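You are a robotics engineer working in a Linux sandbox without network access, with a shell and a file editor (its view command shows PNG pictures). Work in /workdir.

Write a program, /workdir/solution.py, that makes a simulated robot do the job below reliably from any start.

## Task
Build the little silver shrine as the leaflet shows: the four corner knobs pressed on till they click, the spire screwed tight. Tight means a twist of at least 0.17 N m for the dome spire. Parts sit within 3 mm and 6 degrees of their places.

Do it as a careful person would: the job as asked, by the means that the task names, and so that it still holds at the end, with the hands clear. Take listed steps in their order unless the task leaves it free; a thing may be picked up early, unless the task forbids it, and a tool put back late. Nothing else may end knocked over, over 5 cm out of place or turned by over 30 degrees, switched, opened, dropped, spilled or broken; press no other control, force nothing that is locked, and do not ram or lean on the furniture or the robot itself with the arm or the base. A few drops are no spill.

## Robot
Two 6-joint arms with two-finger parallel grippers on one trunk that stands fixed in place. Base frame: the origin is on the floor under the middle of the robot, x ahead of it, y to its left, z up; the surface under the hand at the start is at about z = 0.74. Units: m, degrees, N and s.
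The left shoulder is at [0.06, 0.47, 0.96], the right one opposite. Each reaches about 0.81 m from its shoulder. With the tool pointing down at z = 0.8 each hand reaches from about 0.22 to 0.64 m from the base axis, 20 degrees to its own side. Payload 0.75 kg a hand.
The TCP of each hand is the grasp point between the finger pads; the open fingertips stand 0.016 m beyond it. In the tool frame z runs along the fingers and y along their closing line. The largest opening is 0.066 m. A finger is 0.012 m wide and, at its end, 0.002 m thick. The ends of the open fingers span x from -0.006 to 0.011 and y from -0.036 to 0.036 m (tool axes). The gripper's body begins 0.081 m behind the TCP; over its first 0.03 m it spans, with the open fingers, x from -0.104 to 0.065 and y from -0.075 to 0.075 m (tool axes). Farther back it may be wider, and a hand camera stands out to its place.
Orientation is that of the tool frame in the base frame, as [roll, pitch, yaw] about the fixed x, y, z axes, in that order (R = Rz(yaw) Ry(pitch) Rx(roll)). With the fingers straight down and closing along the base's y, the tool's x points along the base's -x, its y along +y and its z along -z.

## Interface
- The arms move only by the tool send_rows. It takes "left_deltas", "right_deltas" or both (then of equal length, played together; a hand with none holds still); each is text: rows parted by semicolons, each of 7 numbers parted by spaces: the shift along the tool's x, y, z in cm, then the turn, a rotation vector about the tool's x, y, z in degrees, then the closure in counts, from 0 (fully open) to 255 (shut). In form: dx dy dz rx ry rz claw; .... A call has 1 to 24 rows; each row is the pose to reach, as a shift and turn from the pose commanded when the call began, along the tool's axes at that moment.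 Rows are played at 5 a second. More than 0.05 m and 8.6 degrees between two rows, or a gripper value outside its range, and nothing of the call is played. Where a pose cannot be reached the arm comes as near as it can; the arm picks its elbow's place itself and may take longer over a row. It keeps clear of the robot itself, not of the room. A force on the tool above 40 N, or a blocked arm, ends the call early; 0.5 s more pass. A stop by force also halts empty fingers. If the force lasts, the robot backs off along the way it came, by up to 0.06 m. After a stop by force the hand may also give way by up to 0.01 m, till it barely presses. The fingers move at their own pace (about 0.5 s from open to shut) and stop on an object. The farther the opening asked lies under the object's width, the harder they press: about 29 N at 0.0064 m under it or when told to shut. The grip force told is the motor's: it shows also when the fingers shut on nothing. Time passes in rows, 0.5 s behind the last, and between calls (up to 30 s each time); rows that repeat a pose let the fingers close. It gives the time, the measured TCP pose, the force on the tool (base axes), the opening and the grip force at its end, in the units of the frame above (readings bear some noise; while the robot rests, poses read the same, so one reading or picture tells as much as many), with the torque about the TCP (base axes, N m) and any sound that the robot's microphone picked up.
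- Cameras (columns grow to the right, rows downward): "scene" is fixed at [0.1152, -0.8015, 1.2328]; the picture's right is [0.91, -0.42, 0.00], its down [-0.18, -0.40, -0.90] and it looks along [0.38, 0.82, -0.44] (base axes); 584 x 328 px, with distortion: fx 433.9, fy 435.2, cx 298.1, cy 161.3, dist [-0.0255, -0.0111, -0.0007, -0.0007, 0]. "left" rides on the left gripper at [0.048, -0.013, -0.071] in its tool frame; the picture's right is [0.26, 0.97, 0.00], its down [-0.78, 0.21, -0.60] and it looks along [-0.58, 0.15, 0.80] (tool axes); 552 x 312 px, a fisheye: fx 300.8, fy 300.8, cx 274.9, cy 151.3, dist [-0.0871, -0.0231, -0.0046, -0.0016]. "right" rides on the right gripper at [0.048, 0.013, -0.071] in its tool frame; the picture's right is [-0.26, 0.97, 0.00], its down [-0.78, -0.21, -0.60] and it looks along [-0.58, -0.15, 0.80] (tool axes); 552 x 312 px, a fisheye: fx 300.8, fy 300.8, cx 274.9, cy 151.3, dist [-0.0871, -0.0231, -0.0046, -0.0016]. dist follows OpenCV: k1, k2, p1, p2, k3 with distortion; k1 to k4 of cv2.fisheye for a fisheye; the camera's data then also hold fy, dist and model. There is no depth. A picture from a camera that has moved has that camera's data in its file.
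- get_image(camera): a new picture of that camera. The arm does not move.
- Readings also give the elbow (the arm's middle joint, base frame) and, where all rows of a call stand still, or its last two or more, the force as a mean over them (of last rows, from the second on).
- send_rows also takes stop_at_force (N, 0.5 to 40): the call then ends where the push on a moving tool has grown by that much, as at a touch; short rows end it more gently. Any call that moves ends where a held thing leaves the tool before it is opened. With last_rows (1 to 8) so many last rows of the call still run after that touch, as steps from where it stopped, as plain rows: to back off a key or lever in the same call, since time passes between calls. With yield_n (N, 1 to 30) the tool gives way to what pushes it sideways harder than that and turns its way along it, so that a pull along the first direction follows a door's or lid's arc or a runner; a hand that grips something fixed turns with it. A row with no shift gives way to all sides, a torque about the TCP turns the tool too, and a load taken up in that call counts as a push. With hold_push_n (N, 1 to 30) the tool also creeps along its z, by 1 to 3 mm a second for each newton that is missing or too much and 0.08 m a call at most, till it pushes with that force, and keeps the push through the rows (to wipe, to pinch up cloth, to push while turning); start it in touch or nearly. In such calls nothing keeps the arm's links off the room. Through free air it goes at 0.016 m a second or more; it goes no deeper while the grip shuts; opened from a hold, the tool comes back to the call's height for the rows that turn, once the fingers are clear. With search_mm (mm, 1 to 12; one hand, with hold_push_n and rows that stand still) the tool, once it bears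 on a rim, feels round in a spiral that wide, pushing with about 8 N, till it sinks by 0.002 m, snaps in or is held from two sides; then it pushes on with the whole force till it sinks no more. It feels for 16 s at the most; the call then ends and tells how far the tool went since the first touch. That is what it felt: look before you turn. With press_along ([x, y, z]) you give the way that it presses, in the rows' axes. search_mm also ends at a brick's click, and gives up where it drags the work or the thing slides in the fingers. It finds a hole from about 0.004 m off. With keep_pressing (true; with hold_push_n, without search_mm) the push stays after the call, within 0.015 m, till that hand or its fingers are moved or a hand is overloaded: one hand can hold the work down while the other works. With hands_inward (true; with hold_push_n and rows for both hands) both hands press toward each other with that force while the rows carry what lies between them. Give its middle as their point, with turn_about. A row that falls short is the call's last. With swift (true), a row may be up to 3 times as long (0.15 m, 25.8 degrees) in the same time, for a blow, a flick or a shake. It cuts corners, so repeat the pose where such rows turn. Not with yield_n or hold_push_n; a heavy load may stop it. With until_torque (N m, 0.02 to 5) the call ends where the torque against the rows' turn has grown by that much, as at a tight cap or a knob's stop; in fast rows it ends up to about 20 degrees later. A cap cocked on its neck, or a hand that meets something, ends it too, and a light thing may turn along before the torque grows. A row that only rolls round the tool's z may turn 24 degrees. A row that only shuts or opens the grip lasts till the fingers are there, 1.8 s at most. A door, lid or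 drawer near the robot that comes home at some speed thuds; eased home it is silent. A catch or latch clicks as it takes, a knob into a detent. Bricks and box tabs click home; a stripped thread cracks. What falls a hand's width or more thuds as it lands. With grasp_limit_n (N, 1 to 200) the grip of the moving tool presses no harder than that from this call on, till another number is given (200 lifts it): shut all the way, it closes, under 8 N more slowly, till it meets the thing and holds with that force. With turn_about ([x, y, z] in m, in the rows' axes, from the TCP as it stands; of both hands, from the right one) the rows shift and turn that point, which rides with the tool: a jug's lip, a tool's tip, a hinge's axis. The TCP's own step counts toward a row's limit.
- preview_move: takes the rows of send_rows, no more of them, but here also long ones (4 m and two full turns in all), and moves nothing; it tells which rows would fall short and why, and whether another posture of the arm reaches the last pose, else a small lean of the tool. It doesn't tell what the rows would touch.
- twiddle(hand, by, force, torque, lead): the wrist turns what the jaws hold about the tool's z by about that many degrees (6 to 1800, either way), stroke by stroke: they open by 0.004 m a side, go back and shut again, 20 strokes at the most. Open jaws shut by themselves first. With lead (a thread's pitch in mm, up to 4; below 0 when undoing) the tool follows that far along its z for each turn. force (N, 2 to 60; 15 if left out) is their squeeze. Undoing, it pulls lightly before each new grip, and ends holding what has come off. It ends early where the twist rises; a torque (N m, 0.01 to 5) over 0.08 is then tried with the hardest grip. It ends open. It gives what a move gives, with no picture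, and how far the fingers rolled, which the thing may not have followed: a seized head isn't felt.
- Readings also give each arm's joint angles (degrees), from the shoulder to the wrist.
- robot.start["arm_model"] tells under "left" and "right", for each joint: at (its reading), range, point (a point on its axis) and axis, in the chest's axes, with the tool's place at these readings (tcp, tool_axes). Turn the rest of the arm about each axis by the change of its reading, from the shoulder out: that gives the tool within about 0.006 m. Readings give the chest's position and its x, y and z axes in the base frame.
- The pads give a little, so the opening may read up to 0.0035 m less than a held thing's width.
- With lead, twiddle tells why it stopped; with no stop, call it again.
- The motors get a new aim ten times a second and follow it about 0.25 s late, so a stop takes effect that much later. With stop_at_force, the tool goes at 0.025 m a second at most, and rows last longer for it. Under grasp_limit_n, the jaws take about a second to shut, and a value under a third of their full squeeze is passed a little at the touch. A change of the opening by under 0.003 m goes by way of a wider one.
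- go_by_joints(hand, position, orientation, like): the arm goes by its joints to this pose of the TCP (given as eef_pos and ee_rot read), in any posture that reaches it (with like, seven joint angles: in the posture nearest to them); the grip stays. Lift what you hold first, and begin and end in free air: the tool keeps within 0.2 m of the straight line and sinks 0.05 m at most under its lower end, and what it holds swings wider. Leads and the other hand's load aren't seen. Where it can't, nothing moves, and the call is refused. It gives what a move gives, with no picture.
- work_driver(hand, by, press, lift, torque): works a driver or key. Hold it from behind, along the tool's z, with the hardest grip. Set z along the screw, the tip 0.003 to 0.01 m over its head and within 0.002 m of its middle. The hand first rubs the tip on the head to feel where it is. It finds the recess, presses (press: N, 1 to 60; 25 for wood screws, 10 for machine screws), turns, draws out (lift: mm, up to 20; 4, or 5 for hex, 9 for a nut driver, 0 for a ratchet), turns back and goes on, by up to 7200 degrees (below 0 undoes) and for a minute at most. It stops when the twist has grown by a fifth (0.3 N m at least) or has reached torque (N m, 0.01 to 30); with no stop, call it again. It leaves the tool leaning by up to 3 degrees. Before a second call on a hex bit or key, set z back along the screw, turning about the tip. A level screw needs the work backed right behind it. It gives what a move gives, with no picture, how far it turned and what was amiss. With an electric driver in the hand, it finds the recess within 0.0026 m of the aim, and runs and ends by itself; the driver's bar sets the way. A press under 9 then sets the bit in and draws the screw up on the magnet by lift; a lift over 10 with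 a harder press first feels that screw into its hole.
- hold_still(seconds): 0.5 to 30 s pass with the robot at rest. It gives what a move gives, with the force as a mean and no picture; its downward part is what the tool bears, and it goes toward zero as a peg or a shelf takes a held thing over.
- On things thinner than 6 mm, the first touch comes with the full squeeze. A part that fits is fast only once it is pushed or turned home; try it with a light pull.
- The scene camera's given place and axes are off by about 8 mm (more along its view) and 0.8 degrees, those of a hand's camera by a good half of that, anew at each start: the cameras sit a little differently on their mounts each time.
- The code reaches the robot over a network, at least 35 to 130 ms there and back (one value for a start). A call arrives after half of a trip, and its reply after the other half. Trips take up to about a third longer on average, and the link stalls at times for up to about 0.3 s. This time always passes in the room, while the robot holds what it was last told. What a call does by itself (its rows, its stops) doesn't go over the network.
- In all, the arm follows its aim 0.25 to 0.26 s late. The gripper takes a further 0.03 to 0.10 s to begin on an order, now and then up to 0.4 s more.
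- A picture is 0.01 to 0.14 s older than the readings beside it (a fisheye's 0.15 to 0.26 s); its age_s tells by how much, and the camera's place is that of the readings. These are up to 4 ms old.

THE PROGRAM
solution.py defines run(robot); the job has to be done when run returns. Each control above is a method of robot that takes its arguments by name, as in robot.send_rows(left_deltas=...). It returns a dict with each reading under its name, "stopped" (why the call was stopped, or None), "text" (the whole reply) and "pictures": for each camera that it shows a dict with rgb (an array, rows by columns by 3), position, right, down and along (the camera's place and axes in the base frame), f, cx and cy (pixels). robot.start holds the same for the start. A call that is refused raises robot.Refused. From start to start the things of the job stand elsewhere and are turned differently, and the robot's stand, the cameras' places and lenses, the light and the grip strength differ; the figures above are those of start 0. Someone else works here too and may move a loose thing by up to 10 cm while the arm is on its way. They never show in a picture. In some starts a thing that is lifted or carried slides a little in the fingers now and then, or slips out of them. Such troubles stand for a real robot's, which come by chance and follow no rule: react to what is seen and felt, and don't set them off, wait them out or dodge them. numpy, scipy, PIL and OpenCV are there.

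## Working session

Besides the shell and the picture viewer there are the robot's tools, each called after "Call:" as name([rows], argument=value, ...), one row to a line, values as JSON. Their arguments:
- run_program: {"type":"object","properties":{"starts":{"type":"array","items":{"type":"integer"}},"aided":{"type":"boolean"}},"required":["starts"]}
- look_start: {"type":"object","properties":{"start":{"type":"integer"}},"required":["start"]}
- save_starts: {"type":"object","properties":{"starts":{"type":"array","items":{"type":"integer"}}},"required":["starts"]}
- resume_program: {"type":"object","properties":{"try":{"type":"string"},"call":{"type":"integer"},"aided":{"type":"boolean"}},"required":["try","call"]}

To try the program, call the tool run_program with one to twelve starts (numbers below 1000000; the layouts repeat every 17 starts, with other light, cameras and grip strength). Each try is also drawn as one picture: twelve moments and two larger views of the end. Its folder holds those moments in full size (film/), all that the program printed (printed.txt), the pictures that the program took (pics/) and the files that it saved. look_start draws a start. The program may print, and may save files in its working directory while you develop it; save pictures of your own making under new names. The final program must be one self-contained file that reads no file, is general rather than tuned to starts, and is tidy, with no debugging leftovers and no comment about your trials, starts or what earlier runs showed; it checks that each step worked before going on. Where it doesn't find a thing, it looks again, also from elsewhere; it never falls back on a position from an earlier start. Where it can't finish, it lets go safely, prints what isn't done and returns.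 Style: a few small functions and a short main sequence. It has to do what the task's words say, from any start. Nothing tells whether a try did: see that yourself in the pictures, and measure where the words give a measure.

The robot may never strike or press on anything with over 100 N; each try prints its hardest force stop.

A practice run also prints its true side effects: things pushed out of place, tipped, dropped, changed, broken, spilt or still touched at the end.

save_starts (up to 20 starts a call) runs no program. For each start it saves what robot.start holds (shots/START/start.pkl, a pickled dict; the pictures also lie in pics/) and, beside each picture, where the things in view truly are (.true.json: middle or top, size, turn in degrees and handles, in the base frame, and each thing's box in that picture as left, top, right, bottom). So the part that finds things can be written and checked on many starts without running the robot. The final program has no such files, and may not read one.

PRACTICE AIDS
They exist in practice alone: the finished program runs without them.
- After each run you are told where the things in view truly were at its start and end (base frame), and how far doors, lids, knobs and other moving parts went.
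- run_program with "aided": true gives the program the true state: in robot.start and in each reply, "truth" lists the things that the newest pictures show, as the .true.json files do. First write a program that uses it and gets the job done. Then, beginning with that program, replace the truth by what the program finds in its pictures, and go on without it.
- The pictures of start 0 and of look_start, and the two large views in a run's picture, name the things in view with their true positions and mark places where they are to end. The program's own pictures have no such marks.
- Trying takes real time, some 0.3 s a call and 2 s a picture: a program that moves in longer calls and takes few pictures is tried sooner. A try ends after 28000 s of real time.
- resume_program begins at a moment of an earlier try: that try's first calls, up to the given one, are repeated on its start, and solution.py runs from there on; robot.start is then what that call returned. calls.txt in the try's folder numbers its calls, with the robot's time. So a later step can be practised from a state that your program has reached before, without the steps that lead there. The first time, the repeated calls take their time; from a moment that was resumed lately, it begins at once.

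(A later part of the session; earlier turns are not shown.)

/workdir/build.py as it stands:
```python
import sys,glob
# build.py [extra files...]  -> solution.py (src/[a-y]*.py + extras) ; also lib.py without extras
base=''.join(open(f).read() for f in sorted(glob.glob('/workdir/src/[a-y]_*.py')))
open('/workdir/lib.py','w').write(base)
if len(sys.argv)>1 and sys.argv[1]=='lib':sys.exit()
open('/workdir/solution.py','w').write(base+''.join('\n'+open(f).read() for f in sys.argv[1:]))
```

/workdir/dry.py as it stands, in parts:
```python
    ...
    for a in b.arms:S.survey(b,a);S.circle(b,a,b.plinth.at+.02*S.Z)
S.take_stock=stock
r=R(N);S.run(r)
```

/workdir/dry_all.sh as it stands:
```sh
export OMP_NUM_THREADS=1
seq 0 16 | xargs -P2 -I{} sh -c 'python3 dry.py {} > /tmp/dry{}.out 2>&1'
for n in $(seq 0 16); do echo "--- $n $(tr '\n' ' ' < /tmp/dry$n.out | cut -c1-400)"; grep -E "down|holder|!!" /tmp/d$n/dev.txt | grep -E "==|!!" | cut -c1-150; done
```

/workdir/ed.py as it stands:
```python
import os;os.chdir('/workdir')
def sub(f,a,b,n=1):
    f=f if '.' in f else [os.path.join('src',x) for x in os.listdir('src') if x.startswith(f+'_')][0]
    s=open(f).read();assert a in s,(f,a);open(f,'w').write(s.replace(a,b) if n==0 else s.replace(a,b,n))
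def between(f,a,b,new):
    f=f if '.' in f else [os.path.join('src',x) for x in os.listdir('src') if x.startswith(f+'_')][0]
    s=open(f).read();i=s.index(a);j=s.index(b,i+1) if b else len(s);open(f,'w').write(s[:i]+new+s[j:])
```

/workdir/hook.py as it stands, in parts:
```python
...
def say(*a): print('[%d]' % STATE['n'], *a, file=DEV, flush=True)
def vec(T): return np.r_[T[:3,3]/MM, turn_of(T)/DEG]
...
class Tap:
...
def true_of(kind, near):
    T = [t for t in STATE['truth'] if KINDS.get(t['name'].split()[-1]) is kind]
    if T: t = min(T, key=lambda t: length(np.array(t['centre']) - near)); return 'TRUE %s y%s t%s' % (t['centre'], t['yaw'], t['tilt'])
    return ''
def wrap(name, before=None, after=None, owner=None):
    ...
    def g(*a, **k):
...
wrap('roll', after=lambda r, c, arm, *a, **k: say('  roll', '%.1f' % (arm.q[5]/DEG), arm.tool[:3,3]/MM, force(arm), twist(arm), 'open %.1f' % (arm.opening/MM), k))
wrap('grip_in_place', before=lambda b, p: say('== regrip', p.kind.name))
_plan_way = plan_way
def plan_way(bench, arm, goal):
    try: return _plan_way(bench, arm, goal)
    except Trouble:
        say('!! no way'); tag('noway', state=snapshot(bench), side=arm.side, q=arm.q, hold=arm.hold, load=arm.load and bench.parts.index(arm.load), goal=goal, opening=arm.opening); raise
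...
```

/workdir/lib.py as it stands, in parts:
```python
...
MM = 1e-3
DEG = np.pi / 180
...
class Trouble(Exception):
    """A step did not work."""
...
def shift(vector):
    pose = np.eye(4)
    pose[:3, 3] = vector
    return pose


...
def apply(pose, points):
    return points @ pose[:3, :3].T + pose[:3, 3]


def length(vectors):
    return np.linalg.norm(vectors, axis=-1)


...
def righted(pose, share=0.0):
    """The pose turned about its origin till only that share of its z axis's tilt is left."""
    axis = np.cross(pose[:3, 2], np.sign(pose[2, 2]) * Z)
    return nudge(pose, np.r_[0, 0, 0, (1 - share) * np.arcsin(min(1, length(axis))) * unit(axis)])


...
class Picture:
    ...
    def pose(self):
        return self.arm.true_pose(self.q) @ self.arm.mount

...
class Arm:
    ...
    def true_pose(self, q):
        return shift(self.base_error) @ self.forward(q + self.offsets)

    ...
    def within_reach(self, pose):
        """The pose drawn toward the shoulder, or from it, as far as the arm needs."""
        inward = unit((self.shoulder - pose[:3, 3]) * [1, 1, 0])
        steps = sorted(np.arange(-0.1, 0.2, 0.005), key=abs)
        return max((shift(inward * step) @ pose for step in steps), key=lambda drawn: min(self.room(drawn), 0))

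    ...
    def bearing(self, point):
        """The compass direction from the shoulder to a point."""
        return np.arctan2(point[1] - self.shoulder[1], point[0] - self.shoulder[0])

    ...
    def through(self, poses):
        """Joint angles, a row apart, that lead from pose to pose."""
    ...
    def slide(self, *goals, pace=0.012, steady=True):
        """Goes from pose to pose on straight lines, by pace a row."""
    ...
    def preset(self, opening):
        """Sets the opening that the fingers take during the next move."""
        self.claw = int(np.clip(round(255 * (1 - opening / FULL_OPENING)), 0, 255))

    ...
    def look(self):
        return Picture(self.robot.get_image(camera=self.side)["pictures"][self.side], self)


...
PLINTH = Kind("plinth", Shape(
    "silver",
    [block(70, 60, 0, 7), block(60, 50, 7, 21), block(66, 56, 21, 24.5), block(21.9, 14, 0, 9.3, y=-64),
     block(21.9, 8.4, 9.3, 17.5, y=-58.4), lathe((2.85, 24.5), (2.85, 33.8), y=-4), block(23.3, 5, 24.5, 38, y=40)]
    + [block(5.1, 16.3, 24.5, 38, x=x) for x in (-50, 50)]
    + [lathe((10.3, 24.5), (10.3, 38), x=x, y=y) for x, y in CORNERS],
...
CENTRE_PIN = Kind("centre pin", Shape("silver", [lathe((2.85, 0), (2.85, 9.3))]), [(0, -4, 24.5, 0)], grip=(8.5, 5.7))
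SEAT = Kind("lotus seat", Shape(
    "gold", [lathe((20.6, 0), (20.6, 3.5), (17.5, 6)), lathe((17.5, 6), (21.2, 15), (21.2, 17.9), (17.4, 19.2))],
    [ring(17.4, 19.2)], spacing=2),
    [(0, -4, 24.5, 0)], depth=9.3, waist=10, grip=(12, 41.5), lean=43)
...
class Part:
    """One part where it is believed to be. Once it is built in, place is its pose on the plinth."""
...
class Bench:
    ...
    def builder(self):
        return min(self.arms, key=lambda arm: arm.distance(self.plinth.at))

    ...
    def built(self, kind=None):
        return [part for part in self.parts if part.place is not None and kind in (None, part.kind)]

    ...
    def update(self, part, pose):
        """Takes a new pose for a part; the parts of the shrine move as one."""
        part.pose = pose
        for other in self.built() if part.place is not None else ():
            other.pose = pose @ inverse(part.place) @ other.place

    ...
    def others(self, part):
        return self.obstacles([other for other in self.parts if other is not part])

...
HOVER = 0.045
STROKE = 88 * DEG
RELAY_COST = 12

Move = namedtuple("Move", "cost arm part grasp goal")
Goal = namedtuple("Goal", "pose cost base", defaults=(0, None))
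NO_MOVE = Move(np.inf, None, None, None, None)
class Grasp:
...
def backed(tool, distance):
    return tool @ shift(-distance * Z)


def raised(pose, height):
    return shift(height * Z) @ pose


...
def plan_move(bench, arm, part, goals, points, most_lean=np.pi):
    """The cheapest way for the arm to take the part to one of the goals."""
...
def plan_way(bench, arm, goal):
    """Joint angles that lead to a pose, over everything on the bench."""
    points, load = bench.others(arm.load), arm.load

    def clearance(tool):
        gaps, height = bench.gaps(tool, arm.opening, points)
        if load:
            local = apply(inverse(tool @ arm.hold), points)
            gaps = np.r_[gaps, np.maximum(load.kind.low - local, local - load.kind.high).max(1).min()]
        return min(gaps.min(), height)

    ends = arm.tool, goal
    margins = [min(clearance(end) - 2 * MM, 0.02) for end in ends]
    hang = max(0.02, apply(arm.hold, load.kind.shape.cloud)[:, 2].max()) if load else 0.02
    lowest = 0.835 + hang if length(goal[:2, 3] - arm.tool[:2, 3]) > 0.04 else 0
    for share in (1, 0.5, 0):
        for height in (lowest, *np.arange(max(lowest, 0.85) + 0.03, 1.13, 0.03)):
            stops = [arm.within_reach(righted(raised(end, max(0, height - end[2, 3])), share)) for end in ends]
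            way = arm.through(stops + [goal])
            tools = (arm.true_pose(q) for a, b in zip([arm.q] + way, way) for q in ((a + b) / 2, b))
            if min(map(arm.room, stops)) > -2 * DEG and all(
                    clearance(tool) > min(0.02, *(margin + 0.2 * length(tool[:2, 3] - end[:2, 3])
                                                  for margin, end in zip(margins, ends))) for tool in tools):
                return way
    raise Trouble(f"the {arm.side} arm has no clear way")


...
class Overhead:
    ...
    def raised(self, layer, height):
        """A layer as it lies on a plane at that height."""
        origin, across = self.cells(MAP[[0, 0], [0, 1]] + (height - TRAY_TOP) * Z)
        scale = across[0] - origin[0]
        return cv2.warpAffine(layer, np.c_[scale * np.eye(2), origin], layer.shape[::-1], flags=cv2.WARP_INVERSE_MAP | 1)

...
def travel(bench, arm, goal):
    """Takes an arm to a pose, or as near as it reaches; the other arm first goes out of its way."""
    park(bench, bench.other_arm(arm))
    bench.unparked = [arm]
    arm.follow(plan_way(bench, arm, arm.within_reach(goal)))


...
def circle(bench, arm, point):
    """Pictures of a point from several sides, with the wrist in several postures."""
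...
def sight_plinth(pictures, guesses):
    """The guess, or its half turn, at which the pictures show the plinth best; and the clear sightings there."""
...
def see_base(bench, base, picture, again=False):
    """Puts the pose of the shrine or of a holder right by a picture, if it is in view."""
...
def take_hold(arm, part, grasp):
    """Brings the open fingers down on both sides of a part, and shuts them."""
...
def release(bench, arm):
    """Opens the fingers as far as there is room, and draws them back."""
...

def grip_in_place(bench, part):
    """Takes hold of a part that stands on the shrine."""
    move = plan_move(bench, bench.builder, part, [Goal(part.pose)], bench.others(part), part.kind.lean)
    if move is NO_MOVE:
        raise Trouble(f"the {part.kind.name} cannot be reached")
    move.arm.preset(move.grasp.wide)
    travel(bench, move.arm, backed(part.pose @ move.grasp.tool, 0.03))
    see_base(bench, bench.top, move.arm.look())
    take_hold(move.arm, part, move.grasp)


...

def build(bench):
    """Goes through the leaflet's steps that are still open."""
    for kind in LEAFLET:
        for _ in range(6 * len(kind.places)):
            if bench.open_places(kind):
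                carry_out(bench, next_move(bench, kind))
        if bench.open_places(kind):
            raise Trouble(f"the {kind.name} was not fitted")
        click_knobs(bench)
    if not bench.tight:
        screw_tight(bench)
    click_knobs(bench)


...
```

```bash
cd /workdir && export OMP_NUM_THREADS=1; python3 - <<'EOF'
from ed import *
between('h','    ends = arm.tool, goal',None,'''    def leg(end, height, share):
        rise = max(0, height - end[2, 3])
        return [arm.within_reach(righted(raised(end, rise * part), 1 - part * (1 - share)))
                for part in np.linspace(0, 1, int(rise / 0.04) + 2)[1:]]

    ends = arm.tool, goal
    margins = [min(0.7 * clearance(end), clearance(end) - 3 * MM) for end in ends]
    hang = max(0.02, apply(arm.hold, load.kind.shape.cloud)[:, 2].max()) if load else 0.02
    lowest = 0.835 + hang if length(goal[:2, 3] - arm.tool[:2, 3]) > 0.04 else 0
    for allowance, share in ((0, 1), (0, 0.5), (0, 0), (5 * MM, 1), (5 * MM, 0)):
        for height in (lowest, *np.arange(max(lowest, 0.85) + 0.03, 1.13, 0.03)):
            stops = leg(ends[0], height, share) + leg(goal, height, share)[::-1]
            way = arm.through(stops + [goal])
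            tools = (arm.true_pose(q) for a, b in zip([arm.q] + way, way) for q in ((a + b) / 2, b))
            if min(map(arm.room, stops)) > -2 * DEG and all(
                    clearance(tool) + allowance > min(0.02, *(margin + 0.2 * length(tool[:2, 3] - end[:2, 3])
                                                              for margin, end in zip(margins, ends))) for tool in tools):
                return way
    raise Trouble(f"the {arm.side} arm has no clear way")
''')
sub('l','''def build(bench):
    """Goes through the leaflet's steps that are still open."""
''','''def build(bench):
    """Goes through the leaflet's steps that are still open."""
    if not bench.built(SEAT) and bench.builder.distance(bench.plinth.at) > FARTHEST_PLINTH:
        draw_near(bench)
''')
sub('h','RELAY_COST = 12\n','RELAY_COST = 12\nFARTHEST_PLINTH = 0.54\n')
sub('h','def plan_way(','''def plan_drag(bench, pin):
    """A move by its centre pin that draws the plinth toward the building arm, clear of everything else."""
    arm, plinth = bench.builder, bench.plinth
    points = bench.others(plinth)
    tree, cloud, goals = cKDTree(points[:, :2]), plinth.cloud()[:, :2], []
    for angle in arm.bearing(plinth.at) + np.arange(-60, 61, 15) * DEG:
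        for distance in np.arange(0.01, 0.11, 0.01):
            step = -distance * np.array([np.cos(angle), np.sin(angle), 0])
            free = tree.query(cloud + step[:2])[0].min()
            if free < min(6 * MM, tree.query(cloud)[0].min()):
                break
            far = max(0, arm.distance(plinth.at + step) - FARTHEST_PLINTH + 0.04)
            goals.append(Goal(shift(step) @ pin.pose, far / (4 * MM) + distance / 0.02 + max(0, 0.04 - free) / (4 * MM)))
    goals = sorted(goals, key=lambda goal: goal.cost)[:4]
    return plan_move(bench, arm, pin, goals, bench.others(None), CENTRE_PIN.lean) if goals else NO_MOVE


def plan_way(''')
sub('k','def grip_in_place','''def draw_near(bench):
    """Drags the plinth by its centre pin to where the hand can reach the top of the shrine."""
    plinth, place = bench.plinth, CENTRE_PIN.places[0]
    move = plan_drag(bench, Part(CENTRE_PIN, plinth.pose @ place))
    if move is not NO_MOVE:
        arm, grasp = move.arm, move.grasp
        arm.preset(grasp.wide)
        travel(bench, arm, backed(move.part.pose @ grasp.entry, HOVER))
        see_base(bench, plinth, arm.look())
        move.part.pose = plinth.pose @ place
        take_hold(arm, move.part, grasp)
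        arm.slide(shift((move.goal.pose[:3, 3] - move.part.at) * [1, 1, 0]) @ arm.tool, pace=0.006)
        bench.update(plinth, shift((move.part.at - apply(plinth.pose, place[:3, 3])) * [1, 1, 0]) @ plinth.pose)
        release(bench, arm)
        plinth.pose = sight_plinth(circle(bench, arm, plinth.at + 0.02 * Z), [plinth.pose])[0]


def grip_in_place''')
sub('hook.py',"wrap('grip_in_place'","wrap('draw_near', before=lambda b: say('== drag', vec(b.plinth.pose)), after=lambda r, c, b: say('  dragged', vec(b.plinth.pose), b.builder.distance(b.plinth.at), true_of(PLINTH, b.plinth.at)))\nwrap('grip_in_place'")
sub('dry.py',"S.take_stock=stock","S.take_stock=stock;S.sight_plinth=lambda p,g:(g[0],[])")
EOF
python3 build.py hook.py; (python3 dry.py 6 &  python3 dry.py 7; wait); grep -hE "==|!!|dragg" /tmp/d6/dev.txt /tmp/d7/dev.txt | cut -c1-170
```

```text
The shrine is built.
cpu 61 calls 349 t 711.3000000000038
Trouble: no corner knob was found within reach
cpu 63 calls 241 t 501.099999999998
[27] == drag [ 539.1  -128.93  752.     -0.     -0.   -173.  ]
[41]   dragged [ 466.79 -182.5   752.     -0.     -0.   -173.  ] 0.4981271018107403 
[41] == lotus seat right onto plinth from [ 545. -337.  752.] to [ 466. -179.  776.] cost 3.3 skew 0 lean 8/8 t=116 cpu 2
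[58] == arched panel right onto plinth from [ 615. -290.  752.] to [ 472. -222.  777.] cost 2.0 skew 0 lean 8/8 t=147 cpu 0
[75] == side railing right onto plinth from [640. -35. 752.] to [ 417. -189.  777.] cost 61.7 skew -18 lean 43/43 t=178 cpu 1
[93] == side railing right onto plinth from [ 630. -385.  752.] to [ 516. -176.  777.] cost 4.4 skew 0 lean 0/0 t=217 cpu 0
[110] == pillar right onto plinth from [ 495. -350.  753.] to [ 509. -140.  777.] cost 0.9 skew 0 lean 0/0 t=248 cpu 2
[128] == pillar right onto plinth from [ 425. -350.  753.] to [ 518. -213.  777.] cost 0.6 skew 0 lean 0/0 t=283 cpu 1
[146] == pillar right onto plinth from [ 425. -290.  753.] to [ 416. -152.  777.] cost 0.2 skew 0 lean 0/0 t=319 cpu 0
[163] == pillar right onto plinth from [ 495. -290.  753.] to [ 425. -225.  777.] cost 0.0 skew 0 lean 0/0 t=351 cpu 0
[180] == roof left down from [575.  85. 752.] to [400. -35. 752.] cost 4.1 skew 0 lean 16/16 t=381 cpu 7
[196] == roof right onto plinth from [398. -32. 752.] to [ 467. -183.  876.] cost 0.0 skew 0 lean 0/0 t=415 cpu 1
[215] == corner knob right onto roof from [ 390. -380.  752.] to [ 509. -140.  881.] cost 6.3 skew 0 lean 0/0 t=452 cpu 5
[233] == corner knob right onto roof from [ 336. -276.  740.] to [ 518. -213.  881.] cost 7.0 skew 0 lean 0/0 t=487 cpu 4
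[252] == corner knob right onto roof from [ 653. -290.  752.] to [ 416. -152.  881.] cost 8.5 skew 0 lean 16/16 t=526 cpu 3
[270] == corner knob right onto roof from [ 343. -230.  740.] to [ 425. -225.  881.] cost 10.6 skew 0 lean 8/8 t=561 cpu 2
[289] == dome right onto roof from [378.  65. 752.] to [ 467. -183.  896.] cost 6.9 skew 0 lean 16/16 t=599 cpu 2
[308] == spire right onto roof from [440.  45. 752.] to [ 467. -183.  938.] cost 5.1 skew 0 lean 16/16 t=634 cpu 1
[323] == screw t=663
[27] == lotus seat right onto plinth from [336. -55. 752.] to [ 370. -230.  776.] cost 0.1 skew 0 lean 0/0 t=83 cpu 0
[44] == arched panel right onto plinth from [ 565. -340.  752.] to [ 361. -187.  777.] cost 1.6 skew 0 lean 0/0 t=117 cpu 0
[61] == side railing right onto plinth from [590. -85. 752.] to [ 320. -237.  777.] cost 23.6 skew -6 lean 24/24 t=148 cpu 2
[78] == side railing right onto plinth from [ 580. -435.  752.] to [ 418. -216.  777.] cost 4.5 skew 0 lean 0/0 t=181 cpu 0
[96] == pillar right onto plinth from [ 375. -400.  753.] to [ 407. -180.  777.] cost 1.2 skew 0 lean 0/0 t=216 cpu 2
[114] == pillar right onto plinth from [ 445. -340.  753.] to [ 423. -253.  777.] cost 0.5 skew 0 lean 0/0 t=252 cpu 1
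[133] == pillar right onto plinth from [ 445. -400.  753.] to [ 315. -200.  777.] cost 0.2 skew 0 lean 0/0 t=289 cpu 0
[150] == pillar right onto plinth from [ 375. -340.  753.] to [ 331. -272.  777.] cost 0.0 skew 0 lean 0/0 t=322 cpu 0
[167] == roof right onto plinth from [392. 149. 750.] to [ 369. -226.  876.] cost 13.1 skew 0 lean 31/33 t=352 cpu 1
[185] == corner knob right onto roof from [ 502. -370.  752.] to [ 407. -180.  881.] cost 6.1 skew 0 lean 0/0 t=389 cpu 6
[203] == corner knob right onto roof from [ 509. -439.  752.] to [ 423. -253.  881.] cost 5.9 skew 0 lean 0/0 t=424 cpu 4
[221] == corner knob right onto roof from [ 470. -535.  740.] to [ 315. -200.  881.] cost 10.0 skew 0 lean 0/0 t=459 cpu 3
[239] !! in next_move Trouble('no corner knob was found within reach')second stock
```

```bash
cd /workdir
python3 build.py hook.py
```

```text
(no output)
```

Call:
run_program(starts=[0,2,6,10,8,13,1,9], aided=true)

```text
start 0: the program ran to its end; ended at 1749 s after 749 calls; force stops 5, the hardest at 40 N; side effects: none; picture: runs/011_start0/film.png
truly, at the start (base frame, m): shrine plinth middle [0.388, -0.174, 0.771], turned 116.0 degrees; lotus seat middle [0.438, 0.074, 0.762], turned -141.0 degrees; arched panel middle [0.565, -0.29, 0.796], turned -90.0 degrees; side railing middle [0.58, -0.385, 0.775], turned -90.0 degrees; side railing middle [0.59, -0.035, 0.775], turned -90.0 degrees; shrine pillar middle [0.375, -0.29, 0.81], turned -90.0 degrees; shrine pillar middle [0.375, -0.35, 0.81], turned -90.0 degrees; shrine pillar middle [0.445, -0.29, 0.81], turned -90.0 degrees; shrine pillar middle [0.445, -0.35, 0.81], turned -90.0 degrees; shrine roof middle [0.577, 0.077, 0.787], turned -91.0 degrees; fluted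 dome middle [0.314, 0.109, 0.771], turned -149.0 degrees; corner knob middle [0.477, -0.357, 0.765], turned -80.0 degrees; corner knob middle [0.411, -0.315, 0.765], turned -46.0 degrees; corner knob middle [0.439, -0.383, 0.765], turned 126.0 degrees; corner knob middle [0.596, -0.282, 0.765], turned -18.0 degrees; dome spire middle [0.443, -0.042, 0.777], turned -155.0 degrees
truly, at the end (base frame, m): shrine plinth middle [0.387, -0.175, 0.771], turned 116.0 degrees; lotus seat middle [0.383, -0.177, 0.786], turned -55.0 degrees; arched panel middle [0.343, -0.196, 0.82], turned -64.0 degrees; side railing middle [0.402, -0.223, 0.799], turned -154.0 degrees; side railing middle [0.581, -0.03, 0.784], turned -97.0 degrees; shrine pillar middle [0.374, -0.291, 0.81], turned -90.0 degrees; shrine pillar middle [0.374, -0.351, 0.81], turned -90.0 degrees; shrine pillar middle [0.444, -0.291, 0.81], turned -90.0 degrees; shrine pillar middle [0.444, -0.351, 0.81], turned -90.0 degrees; shrine roof middle [0.576, 0.076, 0.787], turned -91.0 degrees; fluted dome middle [0.314, 0.109, 0.771], turned -150.0 degrees; corner knob middle [0.476, -0.358, 0.765], turned -80.0 degrees; corner knob middle [0.41, -0.316, 0.765], turned -46.0 degrees; corner knob middle [0.438, -0.384, 0.765], turned 126.0 degrees; corner knob middle [0.595, -0.283, 0.765], turned -18.0 degrees; dome spire middle [0.442, -0.043, 0.777], turned -155.0 degrees
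Trouble: no side railing was found within reach
Trouble: the right arm was stopped: stopped in row 5 (right hand): the force on the tool passed its limit at 40 N (the readings are from after the stop); the commanded pose is now the measured one
Trouble: the right arm was stopped: stopped in row 6 (right hand): the force on the tool passed its limit at 40 N (the readings are from after the stop); the commanded pose is now the measured one
Trouble: no side railing was found within reach
Trouble: the right arm was stopped: stopped in row 4 (right hand): the force on the tool passed its limit at 40 N (the readings are from after the stop); the commanded pose is now the measured one
Trouble: no side railing was found within reach
Trouble: no side railing was found within reach
Trouble: no side railing was found within reach
Not done: side railing, pillar, roof, corner knob, dome, spire, clicking the knobs, tightening the spire
cpu 1079 calls 749 t 1748.9

start 2: the program ran to its end; ended at 1679 s after 892 calls; force stops 0; side effects: none; picture: runs/011_start2/film.png
truly, at the start (base frame, m): shrine plinth middle [0.436, -0.15, 0.771], turned -90.0 degrees; lotus seat middle [0.318, -0.263, 0.762], turned 103.0 degrees; arched panel middle [0.565, -0.29, 0.796], turned -90.0 degrees; side railing middle [0.58, -0.385, 0.775], turned -90.0 degrees; side railing middle [0.59, -0.035, 0.775], turned -90.0 degrees; shrine pillar middle [0.375, -0.29, 0.81], turned -90.0 degrees; shrine pillar middle [0.375, -0.35, 0.81], turned -90.0 degrees; shrine pillar middle [0.445, -0.29, 0.81], turned -90.0 degrees; shrine pillar middle [0.445, -0.35, 0.81], turned -90.0 degrees; shrine roof middle [0.487, 0.021, 0.787], turned -31.0 degrees; fluted dome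 middle [0.328, 0.182, 0.767], turned 1.0 degrees; corner knob middle [0.334, -0.199, 0.765], turned -122.0 degrees; corner knob middle [0.496, -0.271, 0.765], turned -27.0 degrees; corner knob middle [0.638, -0.304, 0.753], turned 18.0 degrees; corner knob middle [0.375, -0.251, 0.765], turned 16.0 degrees; dome spire middle [0.439, 0.221, 0.75], turned 144.0 degrees
truly, at the end (base frame, m): shrine plinth middle [0.436, -0.15, 0.771], turned -90.0 degrees; lotus seat middle [0.441, -0.151, 0.786], turned 0.0 degrees; arched panel middle [0.485, -0.15, 0.82], turned -89.0 degrees; side railing middle [0.445, -0.2, 0.799], turned -180.0 degrees; side railing middle [0.445, -0.1, 0.799], turned -180.0 degrees; shrine pillar middle [0.408, -0.104, 0.834], turned -164.0 degrees; shrine pillar middle [0.482, -0.197, 0.834], turned 6.0 degrees; shrine pillar middle [0.408, -0.197, 0.834], turned -88.0 degrees; shrine pillar middle [0.481, -0.103, 0.834], turned 147.0 degrees; shrine roof middle [0.444, -0.15, 0.911], turned -90.0 degrees; fluted dome middle [0.328, 0.183, 0.767], turned 1.0 degrees; corner knob middle [0.398, -0.068, 0.76], turned 18.0 degrees; corner knob middle [0.482, -0.197, 0.895], turned 138.0 degrees; corner knob middle [0.408, -0.197, 0.895], turned -13.0 degrees; dome spire middle [0.439, 0.221, 0.75], turned 144.0 degrees
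Trouble: the roof would not go in
Trouble: the fingers missed the corner knob
Trouble: the fingers missed the corner knob
Trouble: the fingers missed the corner knob
Trouble: the fingers missed the corner knob
Trouble: the fingers missed the corner knob
Trouble: the fingers missed the corner knob
Trouble: the fingers missed the corner knob
Not done: dome, spire, clicking the knobs, tightening the spire
cpu 267 calls 892 t 1678.7

start 6: the program ran to its end; ended at 1486 s after 637 calls; force stops 9, the hardest at 40 N; side effects: none; picture: runs/011_start6/film.png
truly, at the start (base frame, m): shrine plinth middle [0.538, -0.12, 0.771], turned -173.0 degrees; lotus seat middle [0.545, -0.337, 0.762], turned -175.0 degrees; arched panel middle [0.615, -0.29, 0.796], turned -90.0 degrees; side railing middle [0.63, -0.385, 0.775], turned -90.0 degrees; side railing middle [0.64, -0.035, 0.775], turned -90.0 degrees; shrine pillar middle [0.425, -0.29, 0.81], turned -90.0 degrees; shrine pillar middle [0.425, -0.35, 0.81], turned -90.0 degrees; shrine pillar middle [0.495, -0.29, 0.81], turned -90.0 degrees; shrine pillar middle [0.495, -0.35, 0.81], turned -90.0 degrees; shrine roof middle [0.575, 0.085, 0.787], turned -90.0 degrees; fluted dome middle [0.378, 0.065, 0.771], turned 0.0 degrees; corner knob middle [0.336, -0.276, 0.753], turned -101.0 degrees; corner knob middle [0.343, -0.23, 0.753], turned 53.0 degrees; corner knob middle [0.39, -0.38, 0.765], turned 4.0 degrees; corner knob middle [0.653, -0.29, 0.765], turned -117.0 degrees; dome spire middle [0.44, 0.045, 0.777], turned 32.0 degrees
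truly, at the end (base frame, m): shrine plinth middle [0.464, -0.172, 0.771], turned -173.0 degrees; lotus seat middle [0.465, -0.177, 0.786], turned -67.0 degrees; arched panel middle [0.47, -0.22, 0.82], turned -173.0 degrees; side railing middle [0.624, -0.389, 0.775], turned -90.0 degrees; side railing middle [0.635, -0.04, 0.775], turned -90.0 degrees; shrine pillar middle [0.419, -0.294, 0.81], turned -90.0 degrees; shrine pillar middle [0.419, -0.354, 0.81], turned -90.0 degrees; shrine pillar middle [0.489, -0.294, 0.81], turned -90.0 degrees; shrine pillar middle [0.489, -0.354, 0.81], turned -90.0 degrees; shrine roof middle [0.571, 0.081, 0.787], turned -90.0 degrees; fluted dome middle [0.374, 0.062, 0.771], turned 0.0 degrees; corner knob middle [0.336, -0.276, 0.753], turned -101.0 degrees; corner knob middle [0.341, -0.23, 0.753], turned 51.0 degrees; corner knob middle [0.384, -0.384, 0.765], turned 4.0 degrees; corner knob middle [0.647, -0.294, 0.765], turned -117.0 degrees; dome spire middle [0.436, 0.042, 0.777], turned 31.0 degrees
Trouble: the fingers missed the centre pin
Trouble: no side railing was found within reach
Trouble: the right arm was stopped: stopped in row 3 (right hand): the force on the tool passed its limit at 40 N (the readings are from after the stop); the commanded pose is now the measured one
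Trouble: the right arm was stopped: stopped in row 6 (right hand): the force on the tool passed its limit at 40 N (the readings are from after the stop); the commanded pose is now the measured one
Trouble: the right arm was stopped: stopped in row 5 (right hand): the force on the tool passed its limit at 40 N (the readings are from after the stop); the commanded pose is now the measured one
Trouble: the right arm was stopped: stopped in row 5 (right hand): the force on the tool passed its limit at 40 N (the readings are from after the stop); the commanded pose is now the measured one
Trouble: the right arm was stopped: stopped in row 5 (right hand): the force on the tool passed its limit at 40 N (the readings are from after the stop); the commanded pose is now the measured one
Trouble: no side railing was found within reach
Not done: side railing, pillar, roof, corner knob, dome, spire, clicking the knobs, tightening the spire
cpu 845 calls 637 t 1486.1

start 10: the program ran to its end; ended at 1421 s after 813 calls; force stops 0; side effects: none; picture: runs/011_start10/film.png
truly, at the start (base frame, m): shrine plinth middle [0.349, -0.182, 0.771], turned 102.0 degrees; lotus seat middle [0.57, -0.203, 0.762], turned -160.0 degrees; arched panel middle [0.515, -0.29, 0.796], turned -90.0 degrees; side railing middle [0.53, -0.385, 0.775], turned -90.0 degrees; side railing middle [0.54, -0.035, 0.775], turned -90.0 degrees; shrine pillar middle [0.325, -0.29, 0.81], turned -90.0 degrees; shrine pillar middle [0.325, -0.35, 0.81], turned -90.0 degrees; shrine pillar middle [0.395, -0.29, 0.81], turned -90.0 degrees; shrine pillar middle [0.395, -0.35, 0.81], turned -90.0 degrees; shrine roof middle [0.356, 0.094, 0.787], turned -17.0 degrees; fluted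 dome middle [0.389, -0.028, 0.771], turned 169.0 degrees; corner knob middle [0.441, -0.437, 0.765], turned -117.0 degrees; corner knob middle [0.397, -0.406, 0.765], turned 102.0 degrees; corner knob middle [0.424, -0.51, 0.753], turned 178.0 degrees; corner knob middle [0.464, -0.141, 0.765], turned 173.0 degrees; dome spire middle [0.298, -0.065, 0.777], turned 69.0 degrees
truly, at the end (base frame, m): shrine plinth middle [0.349, -0.182, 0.771], turned 102.0 degrees; lotus seat middle [0.343, -0.183, 0.786], turned 151.0 degrees; arched panel middle [0.301, -0.192, 0.82], turned -78.0 degrees; side railing middle [0.33, -0.135, 0.799], turned -168.0 degrees; side railing middle [0.35, -0.232, 0.799], turned 12.0 degrees; shrine pillar middle [0.366, -0.131, 0.834], turned 143.0 degrees; shrine pillar middle [0.294, -0.146, 0.834], turned -155.0 degrees; shrine pillar middle [0.313, -0.238, 0.834], turned -82.0 degrees; shrine pillar middle [0.385, -0.223, 0.834], turned 20.0 degrees; shrine roof middle [0.34, -0.185, 0.911], turned -77.0 degrees; fluted dome middle [0.34, -0.185, 0.915], turned -179.0 degrees; corner knob middle [0.366, -0.131, 0.895], turned 133.0 degrees; corner knob middle [0.294, -0.146, 0.895], turned 8.0 degrees; corner knob middle [0.385, -0.223, 0.895], turned -62.0 degrees; corner knob middle [0.313, -0.238, 0.895], turned -175.0 degrees; dome spire middle [0.34, -0.185, 0.959], turned -1.0 degrees
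Trouble: the spire slipped out
Trouble: the fingers missed the corner knob
Trouble: a knob would not click
The shrine is built.
cpu 189 calls 813 t 1420.9

start 8: the program ran to its end; ended at 1438 s after 797 calls; force stops 1, the hardest at 40 N; side effects: none; picture: runs/011_start8/film.png
truly, at the start (base frame, m): shrine plinth middle [0.386, -0.15, 0.771], turned -90.0 degrees; lotus seat middle [0.5, -0.181, 0.762], turned -78.0 degrees; arched panel middle [0.515, -0.29, 0.796], turned -90.0 degrees; side railing middle [0.53, -0.385, 0.775], turned -90.0 degrees; side railing middle [0.54, -0.035, 0.775], turned -90.0 degrees; shrine pillar middle [0.325, -0.29, 0.81], turned -90.0 degrees; shrine pillar middle [0.325, -0.35, 0.81], turned -90.0 degrees; shrine pillar middle [0.395, -0.29, 0.81], turned -90.0 degrees; shrine pillar middle [0.395, -0.35, 0.81], turned -90.0 degrees; shrine roof middle [0.454, 0.062, 0.787], turned -4.0 degrees; fluted dome middle [0.265, 0.134, 0.771], turned -109.0 degrees; corner knob middle [0.486, -0.24, 0.765], turned -83.0 degrees; corner knob middle [0.57, -0.395, 0.765], turned 85.0 degrees; corner knob middle [0.573, -0.14, 0.765], turned 52.0 degrees; corner knob middle [0.266, -0.439, 0.765], turned -119.0 degrees; dome spire middle [0.572, 0.063, 0.777], turned 88.0 degrees
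truly, at the end (base frame, m): shrine plinth middle [0.386, -0.15, 0.771], turned -90.0 degrees; lotus seat middle [0.391, -0.151, 0.786], turned -108.0 degrees; side railing middle [0.395, -0.1, 0.799], turned 179.0 degrees; side railing middle [0.395, -0.2, 0.799], turned 179.0 degrees; shrine pillar middle [0.358, -0.197, 0.834], turned -75.0 degrees; shrine pillar middle [0.358, -0.103, 0.834], turned -166.0 degrees; shrine pillar middle [0.432, -0.103, 0.834], turned 152.0 degrees; shrine roof middle [0.396, -0.151, 0.911], turned -91.0 degrees; fluted dome middle [0.61, -0.124, 0.759], turned -105.0 degrees; corner knob middle [0.432, -0.197, 0.895], turned -93.0 degrees; corner knob middle [0.358, -0.197, 0.895], turned 163.0 degrees; corner knob middle [0.432, -0.103, 0.895], turned -107.0 degrees; corner knob middle [0.358, -0.103, 0.895], turned -164.0 degrees; dome spire middle [0.396, -0.151, 0.959], turned 65.0 degrees; green work board middle [0.415, -0.15, 0.753], turned -90.0 degrees; blue work t-shirt middle [0.599, 0.29, 0.79]
Trouble: the right arm was stopped: stopped in row 6 (right hand): the arm was blocked; the commanded pose is now the measured one
Trouble: the spire is not on its stud
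Trouble: the spire is not on its stud
The shrine is built.
cpu 224 calls 797 t 1438.3

start 13: the program ran to its end; ended at 1579 s after 843 calls; force stops 1, the hardest at 40 N; side effects: none; picture: runs/011_start13/film.png
truly, at the start (base frame, m): shrine plinth middle [0.421, -0.166, 0.771], turned 86.0 degrees; lotus seat middle [0.434, -0.02, 0.762], turned 162.0 degrees; arched panel middle [0.515, -0.29, 0.796], turned -90.0 degrees; side railing middle [0.53, -0.385, 0.775], turned -90.0 degrees; side railing middle [0.54, -0.035, 0.775], turned -90.0 degrees; shrine pillar middle [0.325, -0.29, 0.81], turned -90.0 degrees; shrine pillar middle [0.325, -0.35, 0.81], turned -90.0 degrees; shrine pillar middle [0.395, -0.29, 0.81], turned -90.0 degrees; shrine pillar middle [0.395, -0.35, 0.81], turned -90.0 degrees; shrine roof middle [0.475, 0.085, 0.787], turned -90.0 degrees; fluted dome middle [0.347, 0.195, 0.765], turned 174.0 degrees; corner knob middle [0.236, -0.442, 0.753], turned 114.0 degrees; corner knob middle [0.545, -0.211, 0.765], turned -84.0 degrees; corner knob middle [0.543, -0.262, 0.765], turned -162.0 degrees; corner knob middle [0.297, -0.387, 0.765], turned 38.0 degrees; dome spire middle [0.369, 0.097, 0.777], turned 25.0 degrees
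truly, at the end (base frame, m): shrine plinth middle [0.421, -0.165, 0.771], turned 86.0 degrees; lotus seat middle [0.417, -0.165, 0.786], turned 128.0 degrees; arched panel middle [0.373, -0.161, 0.82], turned -94.0 degrees; side railing middle [0.416, -0.114, 0.799], turned 176.0 degrees; side railing middle [0.408, -0.215, 0.799], turned -4.0 degrees; shrine pillar middle [0.38, -0.115, 0.834], turned -178.0 degrees; shrine pillar middle [0.372, -0.208, 0.834], turned -65.0 degrees; shrine pillar middle [0.453, -0.12, 0.834], turned 142.0 degrees; shrine pillar middle [0.446, -0.214, 0.834], turned 11.0 degrees; shrine roof middle [0.414, -0.163, 0.911], turned -95.0 degrees; fluted dome middle [0.414, -0.163, 0.915], turned -172.0 degrees; corner knob middle [0.372, -0.208, 0.895], turned 155.0 degrees; corner knob middle [0.38, -0.115, 0.895], turned -119.0 degrees; corner knob middle [0.446, -0.214, 0.895], turned -93.0 degrees; corner knob middle [0.453, -0.12, 0.895], turned -93.0 degrees; dome spire middle [0.414, -0.163, 0.959], turned -21.0 degrees
Trouble: the right arm was stopped: stopped in row 4 (right hand): the force on the tool passed its limit at 40 N (the readings are from after the stop); the commanded pose is now the measured one
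Trouble: the corner knob would not go in
The shrine is built.
cpu 375 calls 843 t 1578.8

start 1: the program ran to its end; ended at 1765 s after 929 calls; force stops 1, the hardest at 40 N; side effects: none; picture: runs/011_start1/film.png
truly, at the start (base frame, m): shrine plinth middle [0.398, -0.226, 0.771], turned 165.0 degrees; lotus seat middle [0.316, 0.069, 0.762], turned 178.0 degrees; arched panel middle [0.515, -0.34, 0.796], turned -90.0 degrees; side railing middle [0.53, -0.435, 0.775], turned -90.0 degrees; side railing middle [0.54, -0.085, 0.775], turned -90.0 degrees; shrine pillar middle [0.325, -0.34, 0.81], turned -90.0 degrees; shrine pillar middle [0.325, -0.4, 0.81], turned -90.0 degrees; shrine pillar middle [0.395, -0.34, 0.81], turned -90.0 degrees; shrine pillar middle [0.395, -0.4, 0.81], turned -90.0 degrees; shrine roof middle [0.521, 0.039, 0.787], turned 4.0 degrees; fluted dome middle [0.394, -0.023, 0.771], turned -32.0 degrees; corner knob middle [0.27, -0.171, 0.765], turned 171.0 degrees; corner knob middle [0.541, -0.304, 0.765], turned -85.0 degrees; corner knob middle [0.435, -0.428, 0.765], turned 27.0 degrees; corner knob middle [0.59, -0.16, 0.753], turned 54.0 degrees; dome spire middle [0.328, 0.165, 0.75], turned -167.0 degrees
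truly, at the end (base frame, m): shrine plinth middle [0.398, -0.227, 0.771], turned 165.0 degrees; lotus seat middle [0.397, -0.232, 0.786], turned -167.0 degrees; arched panel middle [0.386, -0.274, 0.82], turned 166.0 degrees; side railing middle [0.445, -0.248, 0.799], turned -105.0 degrees; side railing middle [0.348, -0.222, 0.799], turned 75.0 degrees; shrine pillar middle [0.361, -0.187, 0.834], turned -165.0 degrees; shrine pillar middle [0.451, -0.212, 0.834], turned 75.0 degrees; shrine pillar middle [0.341, -0.258, 0.834], turned -92.0 degrees; shrine pillar middle [0.432, -0.283, 0.834], turned 32.0 degrees; shrine roof middle [0.397, -0.234, 0.911], turned -15.0 degrees; fluted dome middle [0.397, -0.234, 0.915], turned -62.0 degrees; corner knob middle [0.361, -0.187, 0.895], turned 14.0 degrees; corner knob middle [0.432, -0.283, 0.895], turned -1.0 degrees; corner knob middle [0.451, -0.212, 0.895], turned -153.0 degrees; corner knob middle [0.341, -0.258, 0.895], turned 72.0 degrees; dome spire middle [0.397, -0.234, 0.959], turned 33.0 degrees
Trouble: no side railing was found within reach
Trouble: the right arm was stopped: stopped in row 6 (right hand): the force on the tool passed its limit at 40 N (the readings are from after the stop); the commanded pose is now the measured one
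Trouble: a knob would not click
The shrine is built.
cpu 427 calls 929 t 1765.2

start 9: the program ran to its end; ended at 2360 s after 1293 calls; force stops 3, the hardest at 40 N; side effects: none; picture: runs/011_start9/film.png
truly, at the start (base frame, m): shrine plinth middle [0.44, -0.087, 0.771], turned -169.0 degrees; lotus seat middle [0.378, 0.123, 0.762], turned 80.0 degrees; arched panel middle [0.515, -0.29, 0.796], turned -90.0 degrees; side railing middle [0.53, -0.385, 0.775], turned -90.0 degrees; side railing middle [0.54, -0.035, 0.775], turned -90.0 degrees; shrine pillar middle [0.325, -0.29, 0.81], turned -90.0 degrees; shrine pillar middle [0.325, -0.35, 0.81], turned -90.0 degrees; shrine pillar middle [0.395, -0.29, 0.81], turned -90.0 degrees; shrine pillar middle [0.395, -0.35, 0.81], turned -90.0 degrees; shrine roof middle [0.475, 0.085, 0.787], turned -90.0 degrees; fluted dome middle [0.29, 0.01, 0.771], turned 41.0 degrees; corner knob middle [0.446, -0.299, 0.765], turned 108.0 degrees; corner knob middle [0.287, -0.202, 0.765], turned 100.0 degrees; corner knob middle [0.31, -0.255, 0.765], turned -94.0 degrees; corner knob middle [0.358, -0.325, 0.765], turned -87.0 degrees; dome spire middle [0.274, -0.096, 0.777], turned -14.0 degrees
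truly, at the end (base frame, m): shrine plinth middle [0.439, -0.089, 0.771], turned -169.0 degrees; lotus seat middle [0.44, -0.094, 0.786], turned 1.0 degrees; arched panel middle [0.449, -0.136, 0.82], turned -169.0 degrees; side railing middle [0.392, -0.108, 0.799], turned 101.0 degrees; shrine pillar middle [0.48, -0.052, 0.834], turned 139.0 degrees; shrine pillar middle [0.402, -0.143, 0.834], turned -64.0 degrees; shrine pillar middle [0.388, -0.071, 0.834], turned -151.0 degrees; shrine roof middle [0.442, -0.097, 0.911], turned -169.0 degrees; fluted dome middle [0.442, -0.097, 0.915], turned 84.0 degrees; corner knob middle [0.48, -0.052, 0.896], turned -34.0 degrees; corner knob middle [0.388, -0.071, 0.895], turned -50.0 degrees; corner knob middle [0.402, -0.143, 0.895], turned -154.0 degrees; corner knob middle [0.494, -0.124, 0.896], turned 87.0 degrees; dome spire middle [0.442, -0.097, 0.963], turned -125.0 degrees; blue work t-shirt middle [0.599, 0.29, 0.79]; green work board middle [0.415, -0.15, 0.753], turned -90.0 degrees
Trouble: the right arm was stopped: stopped in row 5 (right hand): the arm was blocked; the commanded pose is now the measured one
Trouble: a knob would not click
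Trouble: a knob would not click
Trouble: a knob would not click
Trouble: a knob would not click
Trouble: a knob would not click
Trouble: a knob would not click
Trouble: a knob would not click
Not done: clicking the knobs, tightening the spire
cpu 282 calls 1293 t 2359.7
```

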